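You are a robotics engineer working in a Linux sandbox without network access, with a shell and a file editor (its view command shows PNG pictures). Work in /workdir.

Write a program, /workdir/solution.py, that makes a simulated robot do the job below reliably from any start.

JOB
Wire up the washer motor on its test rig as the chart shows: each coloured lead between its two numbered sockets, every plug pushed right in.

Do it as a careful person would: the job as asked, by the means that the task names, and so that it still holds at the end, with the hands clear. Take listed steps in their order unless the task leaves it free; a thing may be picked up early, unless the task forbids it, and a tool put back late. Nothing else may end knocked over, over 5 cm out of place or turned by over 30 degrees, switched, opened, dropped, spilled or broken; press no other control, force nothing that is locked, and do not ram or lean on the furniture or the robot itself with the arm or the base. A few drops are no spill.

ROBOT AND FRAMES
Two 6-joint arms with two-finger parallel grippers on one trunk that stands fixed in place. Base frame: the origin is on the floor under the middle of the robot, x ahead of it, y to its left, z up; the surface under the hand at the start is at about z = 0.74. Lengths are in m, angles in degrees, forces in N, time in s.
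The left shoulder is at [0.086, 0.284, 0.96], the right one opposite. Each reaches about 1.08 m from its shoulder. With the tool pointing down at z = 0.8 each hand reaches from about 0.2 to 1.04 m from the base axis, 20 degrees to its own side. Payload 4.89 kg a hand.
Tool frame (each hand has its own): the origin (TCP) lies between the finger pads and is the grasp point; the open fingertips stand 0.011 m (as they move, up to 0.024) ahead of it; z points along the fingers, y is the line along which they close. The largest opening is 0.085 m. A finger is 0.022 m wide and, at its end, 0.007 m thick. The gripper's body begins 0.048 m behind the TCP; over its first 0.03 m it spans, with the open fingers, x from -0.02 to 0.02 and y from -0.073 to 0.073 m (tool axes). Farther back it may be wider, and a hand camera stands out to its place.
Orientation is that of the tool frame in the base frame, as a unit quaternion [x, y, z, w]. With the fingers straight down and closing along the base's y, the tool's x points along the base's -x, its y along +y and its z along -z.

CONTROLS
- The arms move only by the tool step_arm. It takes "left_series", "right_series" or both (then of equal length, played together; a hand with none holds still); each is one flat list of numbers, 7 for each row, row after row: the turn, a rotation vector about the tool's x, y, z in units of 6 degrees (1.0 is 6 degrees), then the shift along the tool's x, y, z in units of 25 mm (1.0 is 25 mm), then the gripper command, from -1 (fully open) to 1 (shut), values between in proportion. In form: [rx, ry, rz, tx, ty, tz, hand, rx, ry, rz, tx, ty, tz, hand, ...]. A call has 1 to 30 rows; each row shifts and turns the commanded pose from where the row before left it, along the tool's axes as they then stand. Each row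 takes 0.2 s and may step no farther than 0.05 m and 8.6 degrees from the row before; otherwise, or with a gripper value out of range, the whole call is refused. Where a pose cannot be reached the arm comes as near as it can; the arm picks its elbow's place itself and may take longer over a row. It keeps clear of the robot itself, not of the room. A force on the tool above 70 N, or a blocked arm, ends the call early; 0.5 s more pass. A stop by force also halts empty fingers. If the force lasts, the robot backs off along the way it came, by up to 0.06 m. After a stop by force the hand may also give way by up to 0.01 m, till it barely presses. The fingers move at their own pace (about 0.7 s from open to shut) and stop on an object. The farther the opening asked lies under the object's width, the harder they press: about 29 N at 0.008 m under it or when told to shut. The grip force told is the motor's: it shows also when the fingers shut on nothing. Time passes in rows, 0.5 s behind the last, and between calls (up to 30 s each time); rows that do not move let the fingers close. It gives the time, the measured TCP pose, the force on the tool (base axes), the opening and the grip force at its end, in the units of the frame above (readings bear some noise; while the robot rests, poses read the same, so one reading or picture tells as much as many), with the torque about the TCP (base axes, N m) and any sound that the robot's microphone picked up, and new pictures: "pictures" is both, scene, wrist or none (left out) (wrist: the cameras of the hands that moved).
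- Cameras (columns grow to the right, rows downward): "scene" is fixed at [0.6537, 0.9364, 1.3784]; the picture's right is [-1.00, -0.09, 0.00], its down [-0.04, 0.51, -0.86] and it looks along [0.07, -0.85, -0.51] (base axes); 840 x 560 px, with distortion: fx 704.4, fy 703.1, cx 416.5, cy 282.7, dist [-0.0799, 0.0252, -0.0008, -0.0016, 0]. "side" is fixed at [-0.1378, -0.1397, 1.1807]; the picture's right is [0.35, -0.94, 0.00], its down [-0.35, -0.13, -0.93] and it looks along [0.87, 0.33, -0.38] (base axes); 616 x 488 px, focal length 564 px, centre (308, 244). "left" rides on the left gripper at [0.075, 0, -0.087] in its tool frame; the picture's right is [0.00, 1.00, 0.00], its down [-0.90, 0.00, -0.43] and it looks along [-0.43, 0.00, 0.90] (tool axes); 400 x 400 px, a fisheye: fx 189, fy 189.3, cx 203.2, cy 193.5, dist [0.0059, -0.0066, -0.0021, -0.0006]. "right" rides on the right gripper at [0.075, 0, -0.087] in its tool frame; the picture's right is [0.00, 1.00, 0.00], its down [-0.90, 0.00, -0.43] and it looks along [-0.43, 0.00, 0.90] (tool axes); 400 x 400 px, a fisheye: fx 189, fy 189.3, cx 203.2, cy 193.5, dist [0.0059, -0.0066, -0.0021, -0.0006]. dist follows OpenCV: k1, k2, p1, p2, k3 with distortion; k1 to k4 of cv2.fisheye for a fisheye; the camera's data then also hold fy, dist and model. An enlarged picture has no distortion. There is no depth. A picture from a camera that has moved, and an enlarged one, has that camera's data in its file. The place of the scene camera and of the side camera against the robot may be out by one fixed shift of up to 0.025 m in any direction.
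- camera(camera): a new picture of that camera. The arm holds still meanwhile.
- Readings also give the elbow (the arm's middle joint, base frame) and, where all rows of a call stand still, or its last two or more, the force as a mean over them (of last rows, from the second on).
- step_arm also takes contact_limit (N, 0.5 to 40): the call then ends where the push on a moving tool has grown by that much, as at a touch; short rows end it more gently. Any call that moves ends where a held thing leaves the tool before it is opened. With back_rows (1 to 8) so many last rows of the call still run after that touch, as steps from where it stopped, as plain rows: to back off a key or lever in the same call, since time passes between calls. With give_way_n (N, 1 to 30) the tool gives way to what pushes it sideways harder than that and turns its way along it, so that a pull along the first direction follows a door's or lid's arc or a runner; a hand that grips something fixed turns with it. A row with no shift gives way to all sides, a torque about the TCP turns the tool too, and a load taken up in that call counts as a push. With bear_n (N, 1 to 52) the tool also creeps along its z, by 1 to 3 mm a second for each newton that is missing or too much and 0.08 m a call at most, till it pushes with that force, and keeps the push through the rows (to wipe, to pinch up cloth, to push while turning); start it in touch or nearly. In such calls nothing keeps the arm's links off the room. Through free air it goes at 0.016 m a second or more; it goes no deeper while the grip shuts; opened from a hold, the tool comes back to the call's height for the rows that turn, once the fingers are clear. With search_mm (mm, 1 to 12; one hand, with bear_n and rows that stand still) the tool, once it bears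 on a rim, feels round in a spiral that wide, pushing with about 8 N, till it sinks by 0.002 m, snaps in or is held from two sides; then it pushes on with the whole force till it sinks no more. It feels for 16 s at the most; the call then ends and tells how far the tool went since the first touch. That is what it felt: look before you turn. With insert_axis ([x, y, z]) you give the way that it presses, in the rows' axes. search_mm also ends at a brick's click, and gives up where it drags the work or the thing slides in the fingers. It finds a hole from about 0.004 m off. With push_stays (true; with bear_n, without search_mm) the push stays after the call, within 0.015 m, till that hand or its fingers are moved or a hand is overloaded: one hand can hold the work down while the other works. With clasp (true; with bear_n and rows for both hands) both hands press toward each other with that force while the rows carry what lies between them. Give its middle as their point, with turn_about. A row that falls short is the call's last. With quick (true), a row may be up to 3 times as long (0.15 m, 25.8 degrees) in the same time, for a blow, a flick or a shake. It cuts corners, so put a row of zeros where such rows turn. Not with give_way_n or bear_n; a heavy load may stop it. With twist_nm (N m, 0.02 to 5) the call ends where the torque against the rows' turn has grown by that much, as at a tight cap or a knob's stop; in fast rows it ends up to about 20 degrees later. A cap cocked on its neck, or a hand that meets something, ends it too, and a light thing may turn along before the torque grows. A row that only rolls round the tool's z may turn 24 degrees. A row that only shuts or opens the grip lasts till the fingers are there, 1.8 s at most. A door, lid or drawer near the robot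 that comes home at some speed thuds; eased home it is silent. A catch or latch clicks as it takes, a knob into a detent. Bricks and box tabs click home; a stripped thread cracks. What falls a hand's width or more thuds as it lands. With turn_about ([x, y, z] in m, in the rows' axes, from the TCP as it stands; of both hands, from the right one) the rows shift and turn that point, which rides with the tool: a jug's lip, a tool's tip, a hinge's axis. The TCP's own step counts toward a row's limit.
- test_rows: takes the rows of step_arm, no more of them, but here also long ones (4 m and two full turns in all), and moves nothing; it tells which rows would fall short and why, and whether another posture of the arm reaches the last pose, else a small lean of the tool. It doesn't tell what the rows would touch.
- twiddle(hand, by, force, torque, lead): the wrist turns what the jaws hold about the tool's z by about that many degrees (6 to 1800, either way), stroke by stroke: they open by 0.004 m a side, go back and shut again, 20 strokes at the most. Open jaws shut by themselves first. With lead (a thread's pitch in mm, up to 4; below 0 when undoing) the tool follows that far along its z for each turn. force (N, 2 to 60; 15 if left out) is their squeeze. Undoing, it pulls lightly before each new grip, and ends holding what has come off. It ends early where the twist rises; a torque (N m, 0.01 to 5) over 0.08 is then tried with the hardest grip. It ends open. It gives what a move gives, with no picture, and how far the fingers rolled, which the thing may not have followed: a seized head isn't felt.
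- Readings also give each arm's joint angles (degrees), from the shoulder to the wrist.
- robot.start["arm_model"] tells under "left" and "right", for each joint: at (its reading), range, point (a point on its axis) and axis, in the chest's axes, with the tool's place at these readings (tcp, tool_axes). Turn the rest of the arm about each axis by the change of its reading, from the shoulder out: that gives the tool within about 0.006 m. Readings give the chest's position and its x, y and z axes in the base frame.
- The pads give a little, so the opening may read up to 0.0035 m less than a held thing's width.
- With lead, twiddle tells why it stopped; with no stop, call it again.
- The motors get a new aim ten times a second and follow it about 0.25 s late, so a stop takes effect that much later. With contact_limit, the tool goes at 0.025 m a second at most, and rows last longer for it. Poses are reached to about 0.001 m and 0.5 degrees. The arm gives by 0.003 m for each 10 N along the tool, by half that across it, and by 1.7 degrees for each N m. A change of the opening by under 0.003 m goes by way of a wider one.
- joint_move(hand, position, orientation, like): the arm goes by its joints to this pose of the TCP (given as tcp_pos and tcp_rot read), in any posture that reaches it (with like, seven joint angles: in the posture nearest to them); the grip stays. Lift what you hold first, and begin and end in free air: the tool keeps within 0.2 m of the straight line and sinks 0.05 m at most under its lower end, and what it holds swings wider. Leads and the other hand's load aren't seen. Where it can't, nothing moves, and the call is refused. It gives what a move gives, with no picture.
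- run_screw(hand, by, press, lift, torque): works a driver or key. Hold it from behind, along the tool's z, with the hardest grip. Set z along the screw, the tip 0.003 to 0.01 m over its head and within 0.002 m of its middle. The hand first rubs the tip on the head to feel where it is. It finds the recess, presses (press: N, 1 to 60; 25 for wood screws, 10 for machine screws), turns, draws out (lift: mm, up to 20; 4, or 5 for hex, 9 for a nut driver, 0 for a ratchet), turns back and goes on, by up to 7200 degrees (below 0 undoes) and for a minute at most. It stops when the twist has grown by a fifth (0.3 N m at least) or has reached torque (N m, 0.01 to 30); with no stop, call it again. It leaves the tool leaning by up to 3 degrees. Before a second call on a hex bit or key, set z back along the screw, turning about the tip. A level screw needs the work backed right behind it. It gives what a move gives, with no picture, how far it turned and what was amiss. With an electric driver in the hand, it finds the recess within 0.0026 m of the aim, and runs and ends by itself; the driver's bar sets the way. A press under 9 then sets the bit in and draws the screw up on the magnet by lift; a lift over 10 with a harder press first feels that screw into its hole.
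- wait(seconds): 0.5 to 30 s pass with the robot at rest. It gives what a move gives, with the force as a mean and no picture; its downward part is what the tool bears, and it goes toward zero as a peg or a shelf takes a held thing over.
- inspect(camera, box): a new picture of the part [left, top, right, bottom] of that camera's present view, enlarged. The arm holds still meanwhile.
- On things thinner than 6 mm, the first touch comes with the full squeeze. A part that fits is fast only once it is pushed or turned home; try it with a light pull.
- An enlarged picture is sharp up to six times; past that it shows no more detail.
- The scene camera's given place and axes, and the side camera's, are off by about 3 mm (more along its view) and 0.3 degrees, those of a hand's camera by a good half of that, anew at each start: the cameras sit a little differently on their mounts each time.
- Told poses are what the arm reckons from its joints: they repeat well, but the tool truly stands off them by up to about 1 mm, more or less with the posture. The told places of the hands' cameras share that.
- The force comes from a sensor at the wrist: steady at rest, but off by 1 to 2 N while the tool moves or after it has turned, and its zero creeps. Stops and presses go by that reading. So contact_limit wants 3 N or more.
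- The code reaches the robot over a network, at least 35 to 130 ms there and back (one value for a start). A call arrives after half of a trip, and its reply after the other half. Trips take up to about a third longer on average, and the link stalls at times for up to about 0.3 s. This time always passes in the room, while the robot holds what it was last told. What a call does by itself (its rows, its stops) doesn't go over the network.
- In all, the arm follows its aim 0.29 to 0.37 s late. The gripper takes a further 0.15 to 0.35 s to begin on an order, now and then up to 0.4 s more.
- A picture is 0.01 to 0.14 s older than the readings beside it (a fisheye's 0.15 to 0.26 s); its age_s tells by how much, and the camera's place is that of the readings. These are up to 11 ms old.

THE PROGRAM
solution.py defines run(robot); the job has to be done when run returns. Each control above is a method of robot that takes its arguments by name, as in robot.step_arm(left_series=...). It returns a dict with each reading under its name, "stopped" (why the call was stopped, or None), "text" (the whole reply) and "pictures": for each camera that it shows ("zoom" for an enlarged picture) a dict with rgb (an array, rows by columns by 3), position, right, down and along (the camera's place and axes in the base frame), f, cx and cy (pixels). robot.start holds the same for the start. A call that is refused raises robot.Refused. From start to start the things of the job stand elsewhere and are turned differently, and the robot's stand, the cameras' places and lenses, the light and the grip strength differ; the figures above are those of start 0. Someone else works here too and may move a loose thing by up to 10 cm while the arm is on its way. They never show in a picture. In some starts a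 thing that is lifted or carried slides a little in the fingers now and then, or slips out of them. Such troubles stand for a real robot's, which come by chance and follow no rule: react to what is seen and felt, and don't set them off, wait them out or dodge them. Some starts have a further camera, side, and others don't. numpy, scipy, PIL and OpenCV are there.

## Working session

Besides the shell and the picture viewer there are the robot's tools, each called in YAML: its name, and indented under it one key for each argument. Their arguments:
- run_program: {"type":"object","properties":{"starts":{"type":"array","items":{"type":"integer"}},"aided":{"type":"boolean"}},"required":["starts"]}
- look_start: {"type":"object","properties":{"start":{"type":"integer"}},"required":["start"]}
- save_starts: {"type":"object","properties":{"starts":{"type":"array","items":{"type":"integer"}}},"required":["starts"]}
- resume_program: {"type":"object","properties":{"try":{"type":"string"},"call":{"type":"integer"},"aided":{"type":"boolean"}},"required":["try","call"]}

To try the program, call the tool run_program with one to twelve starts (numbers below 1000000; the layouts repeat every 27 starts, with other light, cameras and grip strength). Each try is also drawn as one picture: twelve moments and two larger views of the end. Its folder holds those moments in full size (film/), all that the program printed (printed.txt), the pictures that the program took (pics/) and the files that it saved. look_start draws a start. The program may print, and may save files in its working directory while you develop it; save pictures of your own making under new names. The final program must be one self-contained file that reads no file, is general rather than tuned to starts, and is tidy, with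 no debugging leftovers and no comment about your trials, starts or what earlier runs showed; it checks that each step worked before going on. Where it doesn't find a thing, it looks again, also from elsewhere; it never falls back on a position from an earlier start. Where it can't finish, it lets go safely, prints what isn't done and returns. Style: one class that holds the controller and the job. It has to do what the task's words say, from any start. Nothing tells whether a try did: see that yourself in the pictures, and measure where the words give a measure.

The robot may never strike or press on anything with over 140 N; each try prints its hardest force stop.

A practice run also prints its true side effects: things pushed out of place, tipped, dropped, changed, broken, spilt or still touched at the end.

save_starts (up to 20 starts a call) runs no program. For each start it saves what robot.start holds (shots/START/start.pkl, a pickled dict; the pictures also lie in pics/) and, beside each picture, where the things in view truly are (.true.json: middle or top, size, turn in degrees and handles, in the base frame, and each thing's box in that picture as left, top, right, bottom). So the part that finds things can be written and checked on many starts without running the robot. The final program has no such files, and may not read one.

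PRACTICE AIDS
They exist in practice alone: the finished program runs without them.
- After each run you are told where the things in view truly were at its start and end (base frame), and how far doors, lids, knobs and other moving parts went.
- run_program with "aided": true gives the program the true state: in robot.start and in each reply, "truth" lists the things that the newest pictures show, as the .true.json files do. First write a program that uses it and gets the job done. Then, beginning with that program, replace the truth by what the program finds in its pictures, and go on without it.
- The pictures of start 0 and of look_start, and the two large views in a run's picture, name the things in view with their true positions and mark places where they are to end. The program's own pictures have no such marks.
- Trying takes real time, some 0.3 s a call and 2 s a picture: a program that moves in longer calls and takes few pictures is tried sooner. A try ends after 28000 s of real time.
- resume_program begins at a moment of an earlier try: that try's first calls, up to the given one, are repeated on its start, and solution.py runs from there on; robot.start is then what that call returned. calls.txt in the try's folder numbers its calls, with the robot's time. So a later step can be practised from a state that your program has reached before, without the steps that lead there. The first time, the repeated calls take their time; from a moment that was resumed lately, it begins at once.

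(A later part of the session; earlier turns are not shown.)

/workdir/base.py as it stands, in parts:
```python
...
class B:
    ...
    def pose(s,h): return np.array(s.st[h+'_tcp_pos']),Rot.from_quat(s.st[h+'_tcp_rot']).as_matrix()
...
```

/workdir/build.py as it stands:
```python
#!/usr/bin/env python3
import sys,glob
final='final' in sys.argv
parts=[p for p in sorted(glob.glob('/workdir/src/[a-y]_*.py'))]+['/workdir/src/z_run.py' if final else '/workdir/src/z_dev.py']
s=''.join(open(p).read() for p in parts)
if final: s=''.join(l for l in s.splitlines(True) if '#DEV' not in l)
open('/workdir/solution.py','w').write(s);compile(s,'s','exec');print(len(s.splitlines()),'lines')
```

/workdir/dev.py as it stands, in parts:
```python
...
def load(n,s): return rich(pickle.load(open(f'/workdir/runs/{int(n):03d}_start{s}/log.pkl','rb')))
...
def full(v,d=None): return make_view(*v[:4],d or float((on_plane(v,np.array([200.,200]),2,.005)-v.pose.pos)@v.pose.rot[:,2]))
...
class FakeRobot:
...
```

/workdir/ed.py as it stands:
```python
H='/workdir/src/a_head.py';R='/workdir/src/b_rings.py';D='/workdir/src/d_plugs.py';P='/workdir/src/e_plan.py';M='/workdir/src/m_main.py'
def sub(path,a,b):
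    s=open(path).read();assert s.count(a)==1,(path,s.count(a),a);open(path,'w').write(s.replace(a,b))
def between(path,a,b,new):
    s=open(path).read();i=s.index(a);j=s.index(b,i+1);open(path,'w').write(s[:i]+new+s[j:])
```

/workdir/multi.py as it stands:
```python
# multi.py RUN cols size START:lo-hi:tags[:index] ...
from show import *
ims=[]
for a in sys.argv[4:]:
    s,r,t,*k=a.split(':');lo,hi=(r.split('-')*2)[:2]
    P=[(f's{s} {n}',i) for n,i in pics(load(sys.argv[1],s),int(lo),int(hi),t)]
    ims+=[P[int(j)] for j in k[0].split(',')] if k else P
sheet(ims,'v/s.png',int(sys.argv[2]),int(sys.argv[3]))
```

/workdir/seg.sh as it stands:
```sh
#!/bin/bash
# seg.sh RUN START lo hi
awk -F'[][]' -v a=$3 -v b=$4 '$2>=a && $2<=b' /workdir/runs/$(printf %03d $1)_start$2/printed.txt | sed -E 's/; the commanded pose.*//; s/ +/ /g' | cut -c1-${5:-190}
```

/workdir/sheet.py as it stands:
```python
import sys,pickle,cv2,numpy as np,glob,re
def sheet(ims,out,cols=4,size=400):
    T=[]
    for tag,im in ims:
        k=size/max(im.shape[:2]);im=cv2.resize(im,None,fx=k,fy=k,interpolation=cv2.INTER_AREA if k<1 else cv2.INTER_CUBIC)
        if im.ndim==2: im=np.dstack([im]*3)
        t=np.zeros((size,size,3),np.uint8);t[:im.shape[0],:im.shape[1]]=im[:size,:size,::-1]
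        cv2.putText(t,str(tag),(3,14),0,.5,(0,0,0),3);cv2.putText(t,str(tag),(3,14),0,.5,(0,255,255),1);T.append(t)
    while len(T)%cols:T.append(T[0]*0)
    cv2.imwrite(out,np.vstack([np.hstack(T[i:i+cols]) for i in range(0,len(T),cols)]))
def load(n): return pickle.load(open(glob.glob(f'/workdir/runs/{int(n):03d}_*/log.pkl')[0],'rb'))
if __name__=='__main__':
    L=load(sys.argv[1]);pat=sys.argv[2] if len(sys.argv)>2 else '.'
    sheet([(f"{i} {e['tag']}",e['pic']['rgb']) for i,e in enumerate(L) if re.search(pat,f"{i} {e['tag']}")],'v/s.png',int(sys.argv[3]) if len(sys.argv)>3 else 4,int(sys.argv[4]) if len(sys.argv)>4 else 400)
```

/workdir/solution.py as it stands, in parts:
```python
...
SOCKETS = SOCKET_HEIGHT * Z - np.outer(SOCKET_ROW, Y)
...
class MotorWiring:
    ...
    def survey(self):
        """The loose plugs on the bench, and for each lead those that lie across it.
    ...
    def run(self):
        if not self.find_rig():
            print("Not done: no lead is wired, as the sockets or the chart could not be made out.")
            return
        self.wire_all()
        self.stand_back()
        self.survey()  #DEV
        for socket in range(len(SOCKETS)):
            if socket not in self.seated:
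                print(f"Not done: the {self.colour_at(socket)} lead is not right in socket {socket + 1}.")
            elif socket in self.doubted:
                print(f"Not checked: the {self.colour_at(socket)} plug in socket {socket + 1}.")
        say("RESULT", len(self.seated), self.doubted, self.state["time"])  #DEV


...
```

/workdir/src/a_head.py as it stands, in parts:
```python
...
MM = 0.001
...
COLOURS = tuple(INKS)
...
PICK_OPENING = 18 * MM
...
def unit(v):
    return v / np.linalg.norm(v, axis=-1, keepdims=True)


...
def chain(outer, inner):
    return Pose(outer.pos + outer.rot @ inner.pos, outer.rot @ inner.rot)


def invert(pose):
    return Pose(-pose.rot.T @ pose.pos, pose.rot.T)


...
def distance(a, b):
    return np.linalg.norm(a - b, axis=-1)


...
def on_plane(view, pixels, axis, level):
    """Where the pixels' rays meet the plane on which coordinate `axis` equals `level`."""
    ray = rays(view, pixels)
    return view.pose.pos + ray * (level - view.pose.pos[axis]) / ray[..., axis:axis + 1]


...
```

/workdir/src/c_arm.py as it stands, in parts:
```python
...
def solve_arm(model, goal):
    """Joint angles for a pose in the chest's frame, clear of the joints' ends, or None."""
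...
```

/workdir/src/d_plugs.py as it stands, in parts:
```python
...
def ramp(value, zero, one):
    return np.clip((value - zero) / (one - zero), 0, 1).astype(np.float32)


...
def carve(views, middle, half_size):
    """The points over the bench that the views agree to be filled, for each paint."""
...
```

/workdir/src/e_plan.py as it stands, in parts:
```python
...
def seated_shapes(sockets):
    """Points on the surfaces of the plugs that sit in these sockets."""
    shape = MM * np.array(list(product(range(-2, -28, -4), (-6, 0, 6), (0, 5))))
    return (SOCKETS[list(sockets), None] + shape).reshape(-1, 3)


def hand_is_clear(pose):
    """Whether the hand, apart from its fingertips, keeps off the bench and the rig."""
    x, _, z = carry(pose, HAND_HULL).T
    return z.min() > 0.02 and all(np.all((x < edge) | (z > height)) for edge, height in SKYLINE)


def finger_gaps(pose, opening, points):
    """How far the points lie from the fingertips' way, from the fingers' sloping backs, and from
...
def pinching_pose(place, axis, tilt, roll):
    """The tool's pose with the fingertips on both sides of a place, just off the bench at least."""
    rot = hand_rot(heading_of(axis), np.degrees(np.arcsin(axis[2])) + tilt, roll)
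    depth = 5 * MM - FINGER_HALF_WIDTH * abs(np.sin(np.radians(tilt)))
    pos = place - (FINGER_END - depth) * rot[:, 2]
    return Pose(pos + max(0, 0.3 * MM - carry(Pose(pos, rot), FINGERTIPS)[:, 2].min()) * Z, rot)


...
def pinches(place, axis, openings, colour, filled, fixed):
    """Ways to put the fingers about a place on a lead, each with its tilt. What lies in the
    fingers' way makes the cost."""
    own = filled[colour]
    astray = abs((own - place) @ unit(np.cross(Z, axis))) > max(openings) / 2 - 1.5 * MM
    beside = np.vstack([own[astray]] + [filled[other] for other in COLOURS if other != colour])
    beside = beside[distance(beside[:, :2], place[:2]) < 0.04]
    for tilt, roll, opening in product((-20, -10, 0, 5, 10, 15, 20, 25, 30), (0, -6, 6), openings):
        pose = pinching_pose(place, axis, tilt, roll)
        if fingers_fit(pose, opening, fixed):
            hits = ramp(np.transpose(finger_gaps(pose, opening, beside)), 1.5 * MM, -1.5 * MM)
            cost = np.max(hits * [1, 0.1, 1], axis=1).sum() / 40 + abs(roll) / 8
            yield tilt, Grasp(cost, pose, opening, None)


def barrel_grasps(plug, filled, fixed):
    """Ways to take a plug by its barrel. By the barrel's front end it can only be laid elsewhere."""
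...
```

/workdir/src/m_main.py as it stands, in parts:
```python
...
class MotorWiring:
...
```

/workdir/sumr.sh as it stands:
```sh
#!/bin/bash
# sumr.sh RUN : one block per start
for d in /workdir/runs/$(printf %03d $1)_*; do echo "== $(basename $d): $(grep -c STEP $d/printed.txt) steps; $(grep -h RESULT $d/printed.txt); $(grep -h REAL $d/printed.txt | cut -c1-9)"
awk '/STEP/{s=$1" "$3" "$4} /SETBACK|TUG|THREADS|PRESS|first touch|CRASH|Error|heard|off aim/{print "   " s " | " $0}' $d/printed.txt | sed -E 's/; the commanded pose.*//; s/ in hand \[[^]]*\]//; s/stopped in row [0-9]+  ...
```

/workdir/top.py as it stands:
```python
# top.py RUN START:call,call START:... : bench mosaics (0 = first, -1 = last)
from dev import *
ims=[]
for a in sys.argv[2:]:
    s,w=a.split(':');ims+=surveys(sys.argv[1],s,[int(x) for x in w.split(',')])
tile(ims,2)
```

```bash
cd /workdir && ./sumr.sh 19 170; grep enter runs/019_start109/printed.txt | sed -E 's/ +/ /g'; python3 - <<'E'
import glob,re,numpy as np
for d in sorted(glob.glob('runs/019_*')):
    F=np.array([np.array(re.findall(r'\[([^]]*)\]',l)[-1].split(),float) for l in open(d+'/printed.txt') if re.search(r'\]\s+(enter) ',l)])
    G=np.array([l.split()[-2:] for l in open(d+'/printed.txt') if re.search(r'\]\s+gap ',l)][-16:],float)
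    print(d[5:],np.round(abs(F).max(0),1),'gap max',G[:,0].max(),'score min',G[:,1].min())
E
```

```text
== 019_start109: 18 steps; [577] RESULT 16 set() 1149.9; REAL 1197
 [341] red 0 | [349] plug [-74.9 -58.2 6.4] head 26 pitch 0 score 0.91 cost 1.98 open 11 tilt 30 TUG [-66.8 -34.5 -0. ]
 [341] red 0 | [349] SETBACK the plug lies too close to other leads
 [480] red 0 | [488] plug [-93.2 -20.2 5.6] head 26 pitch -1 score 0.97 cost 1.22 open 11 tilt 0 THREADS TUG [-67.6 -32.4 -0. ]
== 019_start112: 17 steps; [565] RESULT 16 set() 1113.4; REAL 1210
 [36] orange 0 | [44] plug [ -80.9 -323.7 6. ] head -17 pitch 0 score 0.98 cost 0.72 open 11 tilt 0 TUG [-31.5 8.8 0. ]
== 019_start113: 16 steps; [534] RESULT 16 set() 1043.5; REAL 1119
== 019_start114: 16 steps; [535] RESULT 16 set() 1067.6; REAL 1136
== 019_start115: 17 steps; [554] RESULT 16 set() 1117.1; REAL 1203
 [216] orange 0 | [229] text: heard: thud | the held thing left the tool
 [216] orange 0 | [229] SETBACK the fingers do not hold the plug by its barrel
== 019_start116: 16 steps; [537] RESULT 16 set() 1095.8; REAL 1149
== 019_start117: 17 steps; [560] RESULT 16 set() 1187.6; REAL 1222
 [337] blue 0 | [354] SETBACK the plug sits badly in the fingers
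== 019_start118: 17 steps; [564] RESULT 16 set() 1156.9; REAL 1238
 [68] white 1 | [80] SETBACK the plug sits badly in the fingers
== 019_start119: 16 steps; [537] RESULT 16 set() 1072.9; REAL 1174
== 019_start120: 16 steps; [538] RESULT 16 set() 1113.3; REAL 1156
== 019_start121: 18 steps; [578] RESULT 16 set() 1200.9; REAL 1226
 [97] black 0 | [105] plug [-168.6 54.4 5.6] head -37 pitch -2 score 1.00 cost 0.72 open 11 tilt 0 TUG [-26.3 20. -0. ]
 [120] black 0 | [128] plug [-190.2 74. 5.6] head -34 pitch -1 score 1.01 cost 1.12 open 11 tilt 0 TUG [-27.6 18. -0. ]
== 019_start122: 16 steps; [537] RESULT 16 set() 1097.3; REAL 1158
[55] enter 1 [-11.4 -0. -0.3] [-2.7 2. -2.1]
[84] enter 2 [-11.8 -0. -0.1] [-0.2 -1.5 -0.5]
[116] enter 4 [-12. -0.2 -0.3] [-1.3 2.1 0.4]
[145] enter 6 [-11.3 0.1 -0.4] [-1.9 -0.6 0.6]
[177] enter 5 [-11.7 0.3 -0.3] [-0.5 1.3 1.3]
[207] enter 3 [-11.4 -0.1 -0.4] [-2. 1.1 -2.6]
[240] enter 12 [-11.8 0.1 -0.4] [-1.5 -1.3 -1.1]
[268] enter 8 [-11.4 0.1 -0.7] [-0.1 2.6 0.4]
[300] enter 11 [-11.9 0.4 1. ] [-2.5 -1.6 3.1]
[328] enter 10 [-11.7 0.3 -0. ] [-1. 0.7 1.7]
[376] enter 13 [-12.1 0.2 -0.7] [-1.8 -1.1 -1.2]
[406] enter 15 [-12.3 -0.5 -0.9] [-3. 1.5 -1.2]
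[438] enter 16 [-11.5 0. -0.4] [-1.3 -1.2 -0.9]
[467] enter 14 [-11.9 0.1 -1. ] [-0.1 0.3 1.4]
[522] enter 7 [-11.8 0.3 0.2] [-1.3 0.8 3.1]
[551] enter 9 [-12.1 0. 0.3] [-1.4 0.8 3.1]
019_start109 [3.  2.6 3.1] gap max 0.0 score min 0.86
019_start112 [2.5 2.1 3.5] gap max 0.4 score min 0.91
019_start113 [2.6 2.3 3.6] gap max 0.8 score min 0.89
019_start114 [2.  2.6 2.8] gap max 0.6 score min 0.95
019_start115 [2.4 2.3 3.1] gap max 0.6 score min 0.95
019_start116 [3.1 2.4 2.6] gap max 0.2 score min 0.86
019_start117 [2.1 2.3 2.2] gap max 0.2 score min 0.88
019_start118 [2.4 1.5 3.3] gap max 0.6 score min 0.94
019_start119 [2.3 2.2 2.7] gap max 0.0 score min 0.89
019_start120 [2.4 2.1 3.4] gap max 0.2 score min 0.9
019_start121 [2.1 2.1 2.3] gap max 0.2 score min 0.94
019_start122 [2.4 1.8 2.9] gap max -0.2 score min 0.93
```

```bash
cd /workdir && cp -r src old/src_run019; ./seg.sh 19 121 97 160 170; cat show.py | head -30; python3 show.py 19 121 105-105,128-128,151-151 examine 6 300 lab
```

```text
[97] order 0.20
[97] STEP black 0 [-169.2 53.8 5.5] score 1.00 loose 14+2 t 191.2
[105] plug [-168.6 54.4 5.6] head -37 pitch -2 score 1.00 cost 0.72 open 11 in hand [-47. 0.4 18.7] tilt 0 TUG [-26.3 20. -0. ]
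[107] down [-0.2 -0.7 0.2] [-1.3 -1. 1.3]
[108] shut 0.0023 25.8 [-1.2 -1.2 0.7]
[120] order 0.20
[120] STEP black 0 [-191.4 74.4 5.5] score 0.89 loose 14+2 t 235.9
[128] plug [-190.2 74. 5.6] head -34 pitch -1 score 1.01 cost 1.12 open 11 in hand [-47. -0.4 18.7] tilt 0 TUG [-27.6 18. -0. ]
[130] down [-0.4 0.4 0.4] [-0.4 -1.2 -0.4]
[131] shut 0.0027 25.5 [-0.1 -1.2 -0.5]
[143] order 0.01
[143] STEP black 0 [-202.4 101.2 5.5] score 0.97 loose 14+2 t 279.9
[151] plug [-201.3 101.6 5.2] head -10 pitch -1 score 0.98 cost 0.00 open 18 in hand [-14.5 -0. 25.7] tilt 14 
[153] hover [ 0.6 -0.1 -0.1] 1.03
[154] down [ 0.5 -0.3 -0. ] [ 1. 1.7 -0.9]
[155] shut 0.0118 26.0 [ 0.8 0.9 -0.9]
[155] hoist [-195. -208. 5.5] 3 47
[160] held [ 1. -0.2 -0.4] [-0. -0.2 2.1] 1.01 w 0.0118
# show.py RUN START lo hi [tags] [cols] [size] : pictures logged between two calls
from dev import *
def pics(L,lo,hi,tags,lab=False):
    ims=[]
    for e in L:
        t,c=e[:2]
        if not(lo<=c<=hi and re.search(tags,t)): continue
        V=e[2] if isinstance(e[2],list) else [e[2]]
        if not isinstance(V[0],View): continue
        P=[p for x in e[3:] for p in (x if isinstance(x,list) else [x]) if isinstance(p,Plug)]
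        for v in V:
            im=v.rgb.copy()
            for i,p in enumerate(P): draw(im,v,p,[(255,0,255),(0,255,255),(255,255,0)][i%3] if t in('held','hover') else (0,255,255))
            ims.append((f'{c} {t}',im))
            if lab: ims.append(('',labels(full(v))))
    return ims
if __name__=='__main__':
    a=sys.argv;L=load(a[1],a[2]);ims=[]
    for r in a[3].split(','):
        lo,hi=(r.split('-')*2)[:2];ims+=pics(L,int(lo),int(hi),a[4] if len(a)>4 else '.','lab' in a)
    sheet(ims,'v/s.png',int(a[5]) if len(a)>5 else 5,int(a[6]) if len(a)>6 else 380)
```

View /workdir/v/s.png

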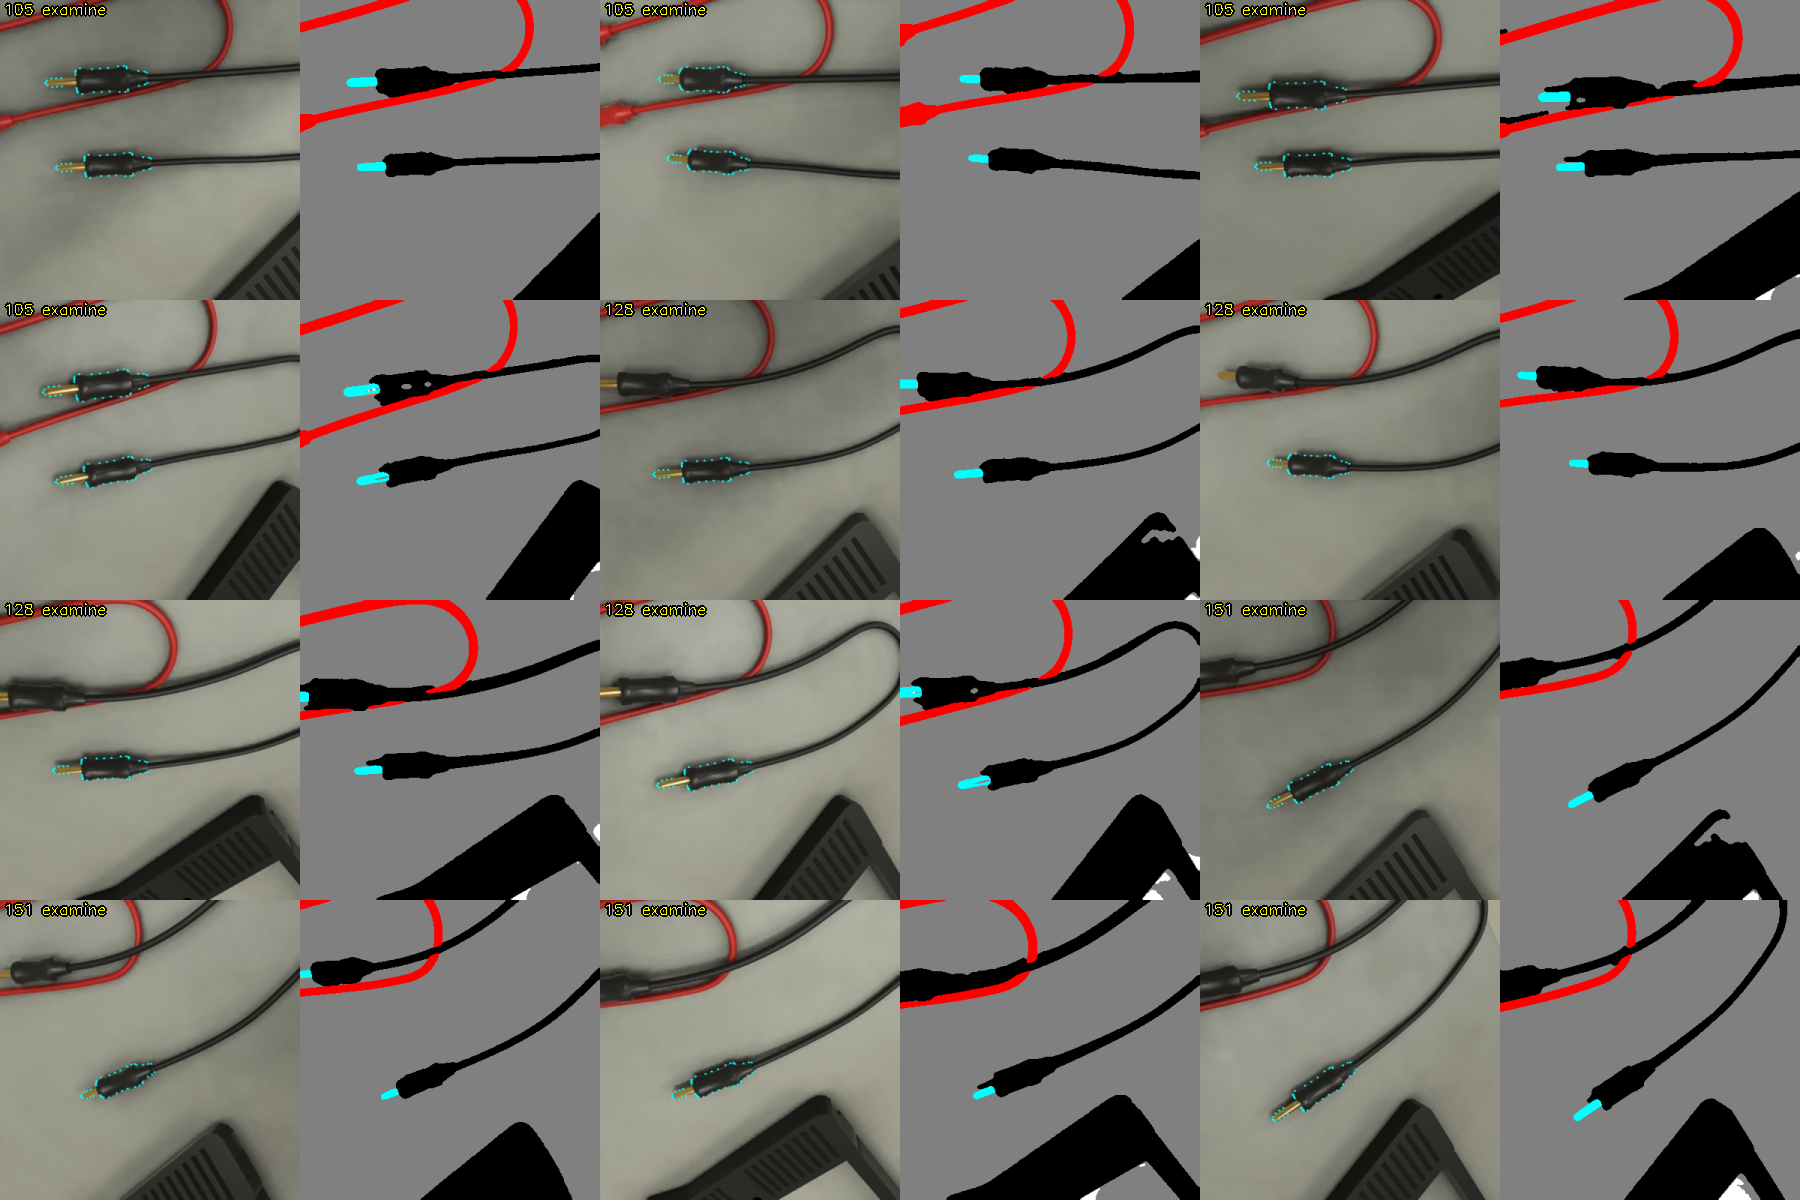

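```bash
cd /workdir && cat > t7.py <<'E'
from dev import *
CH={"green": [0,1], "black": [2,4], "white": [3,5], "red": [6,8],"blue": [7,11], "orange": [9,10], "yellow": [12,14], "purple": [13,15]}
np.set_printoptions(precision=1,suppress=True,linewidth=200)
for n,s,c,face in ((19,121,105,(-168.6,54.4,5.6)),(17,54,514,(-175,-465,6)),(17,80,347,(-160.6,-33.4,5.7))):
    L=load(n,s);J=MotorWiring(FakeRobot(s%27));J.rig=[e for e in L if e[0]=='rig'][-1][2];J.chart=CH
    e=[e for e in L if e[0]=='examine' and e[1]==c][-1];face=np.array(face)*MM
    p=min(e[3],key=lambda p:distance(p.face,face));V=[full(v) for v in e[2]]
    pt=on_plane(V[0],np.array([200.,200]),2,.0055);filled=carve(V,pt,.065)
    G=sorted(barrel_grasps(p,filled,seated_shapes([])),key=lambda g:g.cost)
    print(n,s,J.arm['range'],J.arm['at'])
    for g in G[:6]:
        goal=chain(invert(J.chest),chain(J.rig,g.pose))
        print(f'{g.cost:.2f}',np.degrees(np.arccos(-g.pose.rot[2,2])).round(),hand_is_clear(g.pose),solve_arm(J.arm,goal))
E
python3 t7.py
```

```text
19 121 [[-170.0, 170.0], [-95.0, 112.0], [0.0, 0.0], [2.0, 164.0], [-66.0, 273.0], [-170.0, 170.0], [-175.0, 175.0]] [-14.66, 9.45, 0.0, 94.93, 104.42, 90.02, -14.67]
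0.99 13.0 True [ -7.5  60.    0.   55.6 115.7  76.7 -89.6]
1.01 13.0 True [ -7.5  60.    0.   55.6 115.7  76.7 -89.6]
1.01 13.0 True [ -7.9  59.8   0.   55.9 115.7  76.7 -90.1]
1.03 13.0 True [ -7.7  59.9   0.   55.8 115.7  76.7 -89.8]
1.09 13.0 True [ -7.7  59.9   0.   55.8 115.7  76.7 -89.8]
1.09 13.0 True [ -7.9  59.8   0.   55.9 115.7  76.7 -90.1]
17 54 [[-170.0, 170.0], [-95.0, 112.0], [0.0, 0.0], [2.0, 164.0], [-66.0, 273.0], [-170.0, 170.0], [-175.0, 175.0]] [-10.62, 2.57, 0.0, 102.07, 104.7, 89.99, -10.74]
0.86 15.0 True [ 21.8  31.9   0.  118.1 161.5  80.2 -40. ]
0.87 15.0 True [ 21.8  31.9   0.  118.1 161.5  80.2 -40. ]
0.89 15.0 True [ 21.6  31.7   0.  118.6 161.7  80.1 -40.2]
0.90 15.0 True [ 21.6  31.7   0.  118.6 161.7  80.1 -40.2]
0.95 15.0 True [ 21.4  31.4   0.  119.  161.8  80.1 -40.4]
0.99 15.0 True [ 21.4  31.4   0.  119.  161.8  80.1 -40.4]
17 80 [[-170.0, 170.0], [-95.0, 112.0], [0.0, 0.0], [2.0, 164.0], [-66.0, 273.0], [-170.0, 170.0], [-175.0, 175.0]] [-13.82, -1.79, 0.0, 99.93, 98.17, 89.99, -13.81]
1.29 16.0 True [ -9.9  42.4   0.   93.7 140.7  74.2 -51.8]
1.45 16.0 True [-10.1  42.2   0.   94.1 140.9  74.1 -52. ]
1.53 21.0 True [-11.5  41.9   0.   97.  146.3  70.  -52.5]
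1.58 16.0 True [-10.3  42.    0.   94.5 141.   74.1 -52.3]
1.58 12.0 True [ -8.4  43.2   0.   90.2 135.2  78.1 -51. ]
1.68 21.0 True [-11.7  41.7   0.   97.4 146.4  70.  -52.7]
```

```bash
cd /workdir && cat >> t7.py <<'E'
    place=p.face-15*MM*p.axis;pose=pinching_pose(place,p.axis,15,0)
    for col in COLOURS:
        pts=filled[col];pts=pts[distance(pts[:,:2],place[:2])<.04]
        if col==p.colour: pts=pts[abs((pts-place)@unit(np.cross(Z,p.axis)))>7.5*MM]
        h=ramp(np.transpose(finger_gaps(pose,PICK_OPENING,pts)),1.5*MM,-1.5*MM)*[1,.1,1];w=h.max(1) if len(h) else np.zeros(0)
        if w.sum()>0:
            q=pts[w>0]-place*[1,1,0];loc=np.c_[q@p.axis,q@unit(np.cross(Z,p.axis)),q[:,2]]/MM
            print('   ',col,round(w.sum()/40,2),len(loc),'along/side/z min',loc.min(0),'max',loc.max(0), np.unique(loc[:,2].round(),return_counts=True))
E
python3 t7.py | grep -v True | cut -c1-250;  python3 multi.py 17 4 300 54:514-514:examine 80:347-347:examine
```

```text
19 121 [[-170.0, 170.0], [-95.0, 112.0], [0.0, 0.0], [2.0, 164.0], [-66.0, 273.0], [-170.0, 170.0], [-175.0, 175.0]] [-14.66, 9.45, 0.0, 94.93, 104.42, 90.02, -14.67]
    black 0.99 50 along/side/z min [-11.2  -9.4  12. ] max [ 6.1 -7.6 24. ] (array([12., 14., 16., 18., 20., 22., 24.]), array([ 1,  2,  6,  9, 11, 16,  5]))
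17 54 [[-170.0, 170.0], [-95.0, 112.0], [0.0, 0.0], [2.0, 164.0], [-66.0, 273.0], [-170.0, 170.0], [-175.0, 175.0]] [-10.62, 2.57, 0.0, 102.07, 104.7, 89.99, -10.74]
    black 0.0 2 along/side/z min [-15.4  24.2  20. ] max [-15.4  24.2  22. ] (array([20., 22.]), array([1, 1]))
    orange 0.6 197 along/side/z min [-19.2   2.6   6. ] max [12.9 26.6 42. ] (array([ 6.,  8., 10., 20., 22., 24., 26., 28., 30., 32., 34., 36., 38., 40., 42.]), array([ 9, 11,  8,  1,  3, 11, 17, 23, 22, 19, 18, 18, 20, 13,  4]))
    purple 0.27 126 along/side/z min [-19.2  19.4  24. ] max [-5.  26.6 40. ] (array([24., 26., 28., 30., 32., 34., 36., 38., 40.]), array([ 9, 16, 23, 22, 19, 16, 11,  7,  3]))
17 80 [[-170.0, 170.0], [-95.0, 112.0], [0.0, 0.0], [2.0, 164.0], [-66.0, 273.0], [-170.0, 170.0], [-175.0, 175.0]] [-13.82, -1.79, 0.0, 99.93, 98.17, 89.99, -13.81]
    green 2.02 114 along/side/z min [-17.  -17.7   2. ] max [  8.5 -14.1  32. ] (array([ 2.,  4.,  6.,  8., 16., 20., 22., 24., 26., 28., 30., 32.]), array([22, 17,  1,  1,  1,  4, 10, 12, 16, 16, 11,  3]))
    black 0.04 5 along/side/z min [ -3.4 -14.5   2. ] max [ 1.  31.9 50. ] (array([ 2., 16., 48., 50.]), array([2, 1, 1, 1]))
    red 1.4 57 along/side/z min [-17.  -14.7  20. ] max [  4.  -14.1  32. ] (array([20., 22., 24., 26., 28., 30., 32.]), array([ 2,  9, 11, 12, 13,  7,  3]))
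```

View /workdir/v/s.png

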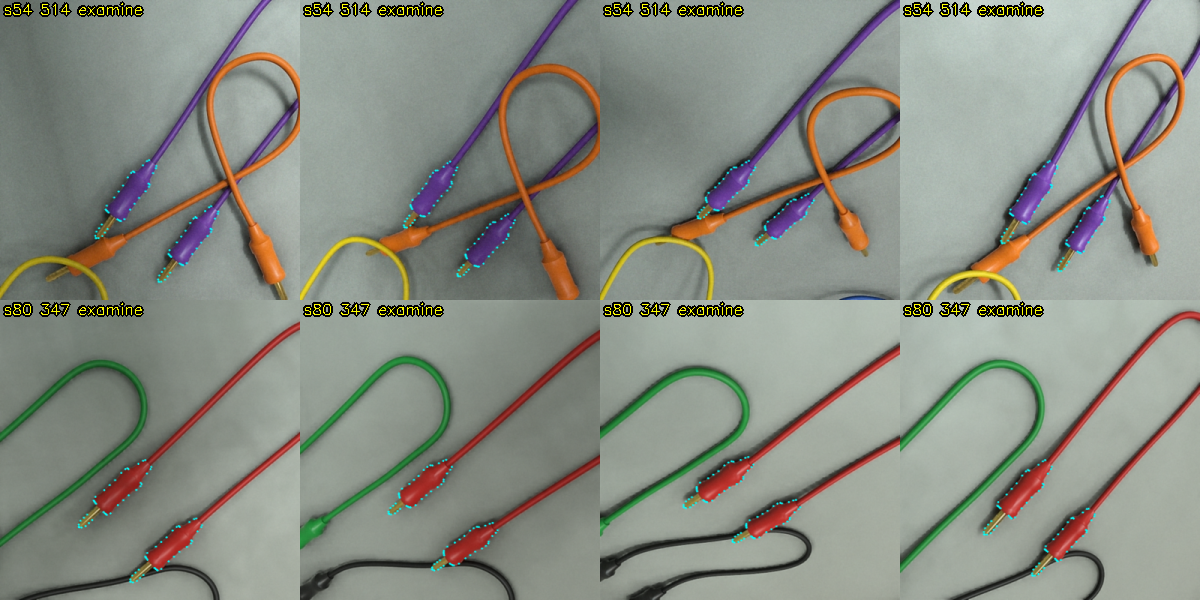

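```bash
cd /workdir && timeout 280 python3 regrasp.py 13 16 17 18 19 > /tmp/before.txt; python3 - <<'E'
from ed import *
sub(P,'''    astray = abs((own - place) @ unit(np.cross(Z, axis))) > max(openings) / 2 - 1.5 * MM
''','''    band = max(openings) / 2 - 1.5 * MM + 3 * MM * ramp(own[:, 2] - place[2], 4 * MM, 10 * MM)
    astray = abs((own - place) @ unit(np.cross(Z, axis))) > band
''')
E
./build.py; timeout 280 python3 regrasp.py 13 16 17 18 19 > /tmp/after.txt; diff /tmp/before.txt /tmp/after.txt | sed -E 's/ in hand \[([^ ]*)[^]]*\]/ \1/' | cut -c1-140
```

```text
1267 lines
1c1
< 13/20 [467] black0 r0.075 was 0.89 -> cost 0.85 open 18 -1. tilt 14 
---
> 13/20 [467] black0 r0.075 was 0.89 -> cost 0.64 open 18 -14. tilt 14 
4,5c4,5
< 13/24 [223] black0 r0.075 was 0.72 TUG -> cost 0.72 open 11 -47. tilt 0 TUG [-27. 19. -0.]
< 13/24 [246] black0 r0.075 was 0.77 -> cost 0.72 open 11 -47. tilt 0 TUG [-28. 18. -0.]
---
> 13/24 [223] black0 r0.075 was 0.72 TUG -> cost 0.02 open 18 -14. tilt 14 
> 13/24 [246] black0 r0.075 was 0.77 -> cost 0.02 open 18 -14. tilt 14 
12,13c12,13
< 13/30 [234] red0 r0.075 was 0.72 TUG -> cost 0.66 open 18 -14. tilt 15 
< 13/30 [257] red0 r0.075 was 0.71 -> cost 0.56 open 18 -14. tilt 15 
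---
> 13/30 [234] red0 r0.075 was 0.72 TUG -> cost 0.00 open 18 -14. tilt 15 
> 13/30 [257] red0 r0.075 was 0.71 -> cost 0.00 open 18 -14. tilt 15 
17c17
< 16/10 [421] black0 r0.075 was 0.65 -> cost 0.75 open 18 -14. tilt 26 
---
> 16/10 [421] black0 r0.075 was 0.65 -> cost 0.45 open 18 -14. tilt 26 
20c20
< 16/13 [503] yellow0 r0.075 was 0.56 -> cost 0.60 open 16 -14. tilt 13 
---
> 16/13 [503] yellow0 r0.075 was 0.56 -> cost 0.59 open 16 -14. tilt 13 
25c25
< 16/5 [471] red1 r0.075 was 6.84 -> cost 6.76 open 18 -20. tilt 12  -> REFUSED
---
> 16/5 [471] red1 r0.075 was 6.84 -> cost 6.65 open 18 -20. tilt 12  -> REFUSED
27c27
< 16/7 [429] blue1 r0.075 was 1.61 -> cost 1.12 open 18 -1. tilt 13 
---
> 16/7 [429] blue1 r0.075 was 1.61 -> cost 0.91 open 18 -1. tilt 13 
30c30
< 16/8 [203] black0 r0.075 was 2.42 TUG -> cost 1.01 open 18 -1. tilt 15 
---
> 16/8 [203] black0 r0.075 was 2.42 TUG -> cost 0.73 open 18 -7. tilt 15 
32c32
< 16/8 [401] black0 r0.075 was 1.25 -> cost 1.23 open 16 -20. tilt 31 
---
> 16/8 [401] black0 r0.075 was 1.25 -> cost 1.22 open 16 -20. tilt 31 
37c37
< 17/57 [229] red0 r0.075 was 0.55 -> cost 0.49 open 18 -14. tilt 15 
---
> 17/57 [229] red0 r0.075 was 0.55 -> cost 0.00 open 18 -14. tilt 15 
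41c41
< 17/69 [225] black0 r0.075 was 0.55 -> cost 0.69 open 16 -14. tilt 14 
---
> 17/69 [225] black0 r0.075 was 0.55 -> cost 0.00 open 18 -14. tilt 14 
44c44
< 17/78 [223] black0 r0.075 was 0.60 -> cost 0.62 open 18 -14. tilt 14 
---
> 17/78 [223] black0 r0.075 was 0.60 -> cost 0.00 open 18 -14. tilt 14 
51c51
< 18/101 [472] black0 r0.075 was 0.67 -> cost 0.67 open 18 -15. tilt 8 
---
> 18/101 [472] black0 r0.075 was 0.67 -> cost 0.31 open 18 -14. tilt 13 
59c59
< 18/111 [290] red0 r0.075 was 0.56 -> cost 0.49 open 18 -14. tilt 16 
---
> 18/111 [290] red0 r0.075 was 0.56 -> cost 0.00 open 18 -14. tilt 16 
64,65c64,65
< 19/121 [105] black0 r0.075 was 0.72 TUG -> cost 0.72 open 11 -47. tilt 0 TUG [-27. 20. -0.]
< 19/121 [128] black0 r0.075 was 1.12 TUG -> cost 0.72 open 11 -47. tilt 0 TUG [-28. 18. -0.]
---
> 19/121 [105] black0 r0.075 was 0.72 TUG -> cost 0.00 open 18 -14. tilt 13 
> 19/121 [128] black0 r0.075 was 1.12 TUG -> cost 0.00 open 18 -14. tilt 14 
```

```bash
cd /workdir && awk -v c=blue '/STEP/{on=($3==c)} on&&/STEP|hoist|set down|SETBACK|held| plug /' runs/019_start117/printed.txt | sed -E 's/ +/ /g'; python3 top.py 19 117:337,365,396,-1
```

```text
[337] STEP blue 0 [ -58.8 -591.7 5.5] score 0.96 loose 6+10 t 706.8
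[345] plug [ -59. -591.3 5.4] head -20 pitch -0 score 1.00 cost 0.00 open 18 in hand [-14.5 0. 25.7] tilt 15 
[349] hoist [-195. -308. 5.5] 12 50
[354] held [-2.6 -0.2 3.4] [-2.5 0.9 16.7] 0.84 w 0.012
[354] SETBACK the plug sits badly in the fingers
[354] set down [-190. -407.5 5.5]
[365] STEP blue 0 [-149.9 -398. 5.5] score 0.95 loose 6+10 t 781.9
[373] plug [-150.6 -398.4 5.5] head 0 pitch 0 score 1.00 cost 0.00 open 18 in hand [-14.5 0. 25.7] tilt 15 
[377] hoist [-195. -308. 5.5] 12 50
[382] held [ 0.4 0.3 -0.3] [-0. 0.3 0.7] 0.96 w 0.0115
[397] STEP blue 1 [-191. -324.3 5.5] score 0.87 loose 5+11 t 854.7
[405] plug [-191.1 -323.8 5.5] head 119 pitch -1 score 0.97 cost 0.00 open 18 in hand [-14.5 0. 25.7] tilt 14 
[411] held [0.4 0.1 0.2] [-0. 0.3 1.8] 0.99 w 0.0115
```

View /workdir/v/s.png

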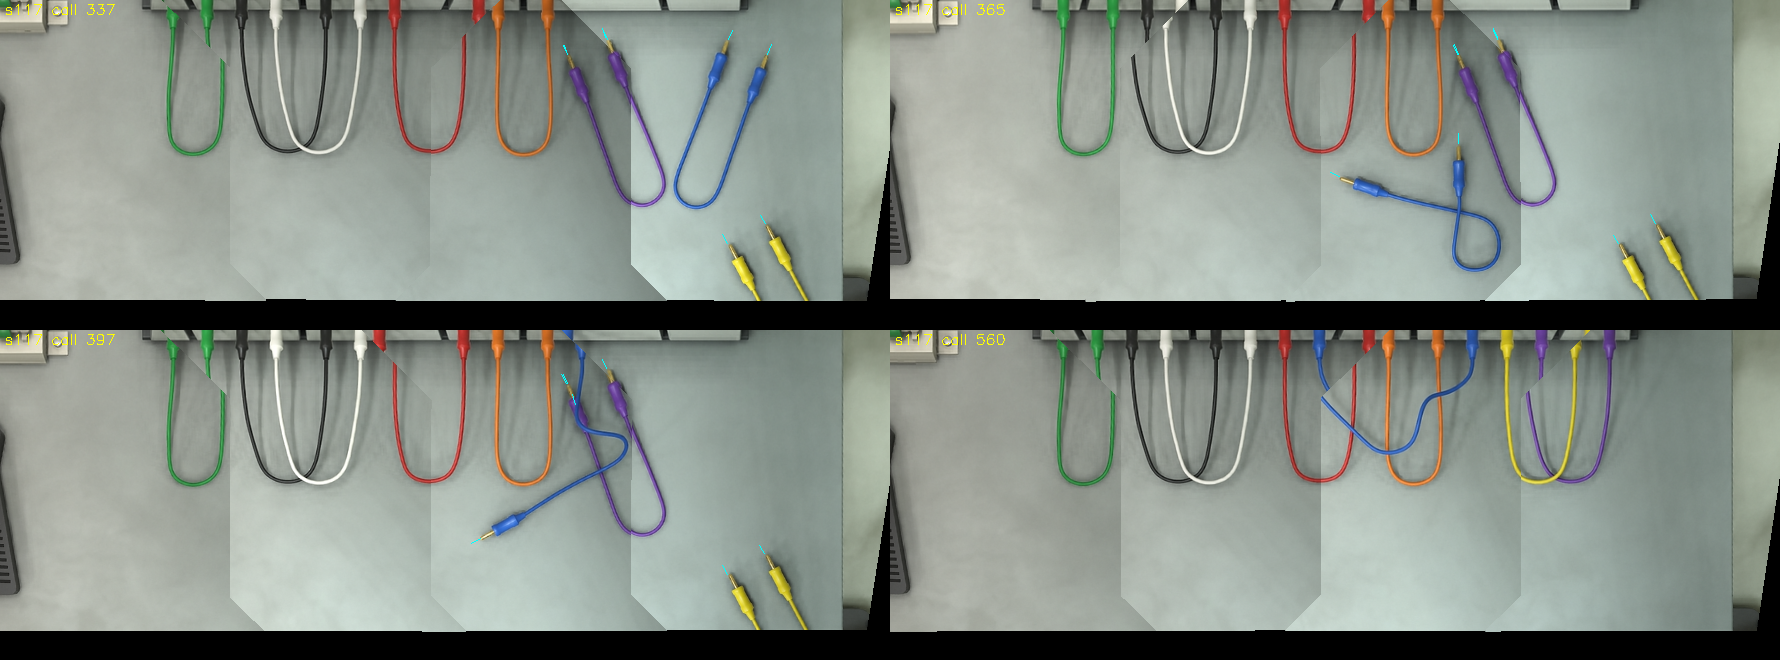

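```bash
cd /workdir && ./build.py final && cp solution.py old/final_run020.py && cp -r src old/src_run020 && grep -n -E "#|print\(|open\(|DEV" solution.py | cut -c1-150; awk 'length>110{print FILENAME": "FNR": "length}' solution.py; tail -42 solution.py; ls runs/019_start117/pics | tail -14; cat runs/019_start117/pics/$(ls runs/019_start117/pics | grep json | tail -1)
```

```text
1201 lines
25:# The rig: sockets 1 to 16, each inside a printed dark ring.
32:# From each x on, the height that the hand stays above: socket boxes, motor, chart.
34:# The part of the bench on which plugs are laid down.
37:# The wiring chart leans on a board behind the sockets. Its diagram has a dot for each socket,
38:# spaced as they are (in mm), and lines in these inks (as parts of the paper's white).
48:# A lead and its plugs, measured from the barrels' front faces.
53:# Points of its outline: station and radius in mm, and angle from the side toward the front.
61:# The hand, in the tool's frame.
76:# Heights of the hand: above all leads, with a hanging lead just on the bench, and well off it.
80:# The x at which the hand is behind the loops of all wired leads.
84:# How many steps in a row may pass without a further plug going in.
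94:# ---------------------------------------------------------------- geometry
177:# ---------------------------------------------------------------- seeing sockets
264:# ---------------------------------------------------------------- reading the chart
287:# ---------------------------------------------------------------- the arm's reach
316:# ---------------------------------------------------------------- seeing leads
343:    # Black and white are told from the grey bench by brightness, and from shadows by width.
504:# ---------------------------------------------------------------- planning
666:# ---------------------------------------------------------------- the job
685:        self.chart = None       # for each colour, its two sockets
686:        self.held = None        # the plug in the fingers, in the tool's frame
687:        self.spots = {}         # for each colour, where the bench showed it last
688:        self.laid_out = set()   # leads that the hand has lifted and laid down again
689:        self.seated = set()     # sockets with their plug right in
690:        self.doubted = set()    # sockets to be looked at before going on
691:        self.tried = []         # loose plugs that the hand has gone for
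692:        self.tries = Counter()  # for each lead, the tries since a plug of it went in
694:    # ------------------------------------------------------------ moving
799:    # ------------------------------------------------------------ looking
940:    # ------------------------------------------------------------ handling plugs
1030:        # The hanging plug touches down behind the hand, which then draws the cable sideways.
1103:    # ------------------------------------------------------------ the whole job
1189:            print("Not done: no lead is wired, as the sockets or the chart could not be made out.")
1195:                print(f"Not done: the {self.colour_at(socket)} lead is not right in socket {socket + 1}.")
1197:                print(f"Not checked: the {self.colour_at(socket)} plug in socket {socket + 1}.")
        for tilt, roll in ((0, 0), (10, 25), (10, -25)):
            seen = self.measure_gaps([socket for socket in gaps if gaps[socket] > SEATED_GAP], tilt, roll)
            gaps = {socket: min(gap, seen.get(socket, np.inf)) for socket, gap in gaps.items()}
        self.seated = self.seated - self.doubted | {socket for socket in gaps if gaps[socket] <= SEATED_GAP}
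        self.doubted = {socket for socket in gaps if SEATED_GAP < gaps[socket] < np.inf}
        for socket in sorted(self.doubted):
            self.take_at_socket(socket, gaps[socket])
            self.push_home(socket, self.force())
            self.let_go()

    def wire_all(self):
        most, idle = 0, 0
        while idle < PATIENCE and (self.doubted or len(self.seated) < len(SOCKETS)):
            with suppress(Setback, self.robot.Refused):
                self.free_hand()
                if self.doubted:
                    self.check_sockets()
                else:
                    self.wire_next()
            most, idle = (len(self.seated), 0) if len(self.seated) > most else (most, idle + 1)

    def stand_back(self):
        for _ in range(3):
            with suppress(Setback, self.robot.Refused):
                self.free_hand()
                return self.move(*self.route(Pose(np.array([-0.28, -0.2, 0.3]), hand_rot(0, 0))))

    def run(self):
        if not self.find_rig():
            print("Not done: no lead is wired, as the sockets or the chart could not be made out.")
            return
        self.wire_all()
        self.stand_back()
        for socket in range(len(SOCKETS)):
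            if socket not in self.seated:
                print(f"Not done: the {self.colour_at(socket)} lead is not right in socket {socket + 1}.")
            elif socket in self.doubted:
                print(f"Not checked: the {self.colour_at(socket)} plug in socket {socket + 1}.")


def run(robot):
    MotorWiring(robot).run()
603_zoom.json
603_zoom.png
605_zoom.json
605_zoom.png
607_zoom.json
607_zoom.png
610_zoom.json
610_zoom.png
612_zoom.json
612_zoom.png
614_zoom.json
614_zoom.png
616_zoom.json
616_zoom.png
{"position": [0.3768, -0.0259, 1.1997], "right": [0.7055, 0.7087, -0.0009], "down": [0.6404, -0.6369, 0.4292], "along": [0.3036, -0.3034, -0.9032], "f": 568.4, "cx": 200.6, "cy": 348.8, "age_s": 0.186}
```

```bash
cd /workdir && python3 - <<'E'
from ed import *
sub(M,'''        self.survey()  #DEV
''','''        self.survey()  #DEV
        if len(self.seated - self.doubted) == len(SOCKETS):
            print("Done: every lead is wired as the chart shows, and every plug is seen right in.")
''')
E
./build.py final && cp solution.py old/final_run020.py && rm -r old/src_run020 && cp -r src old/src_run020 && md5sum solution.py
```

```text
1203 lines
51d46437fc012af5f0e78bb5965d35b8  solution.py
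```

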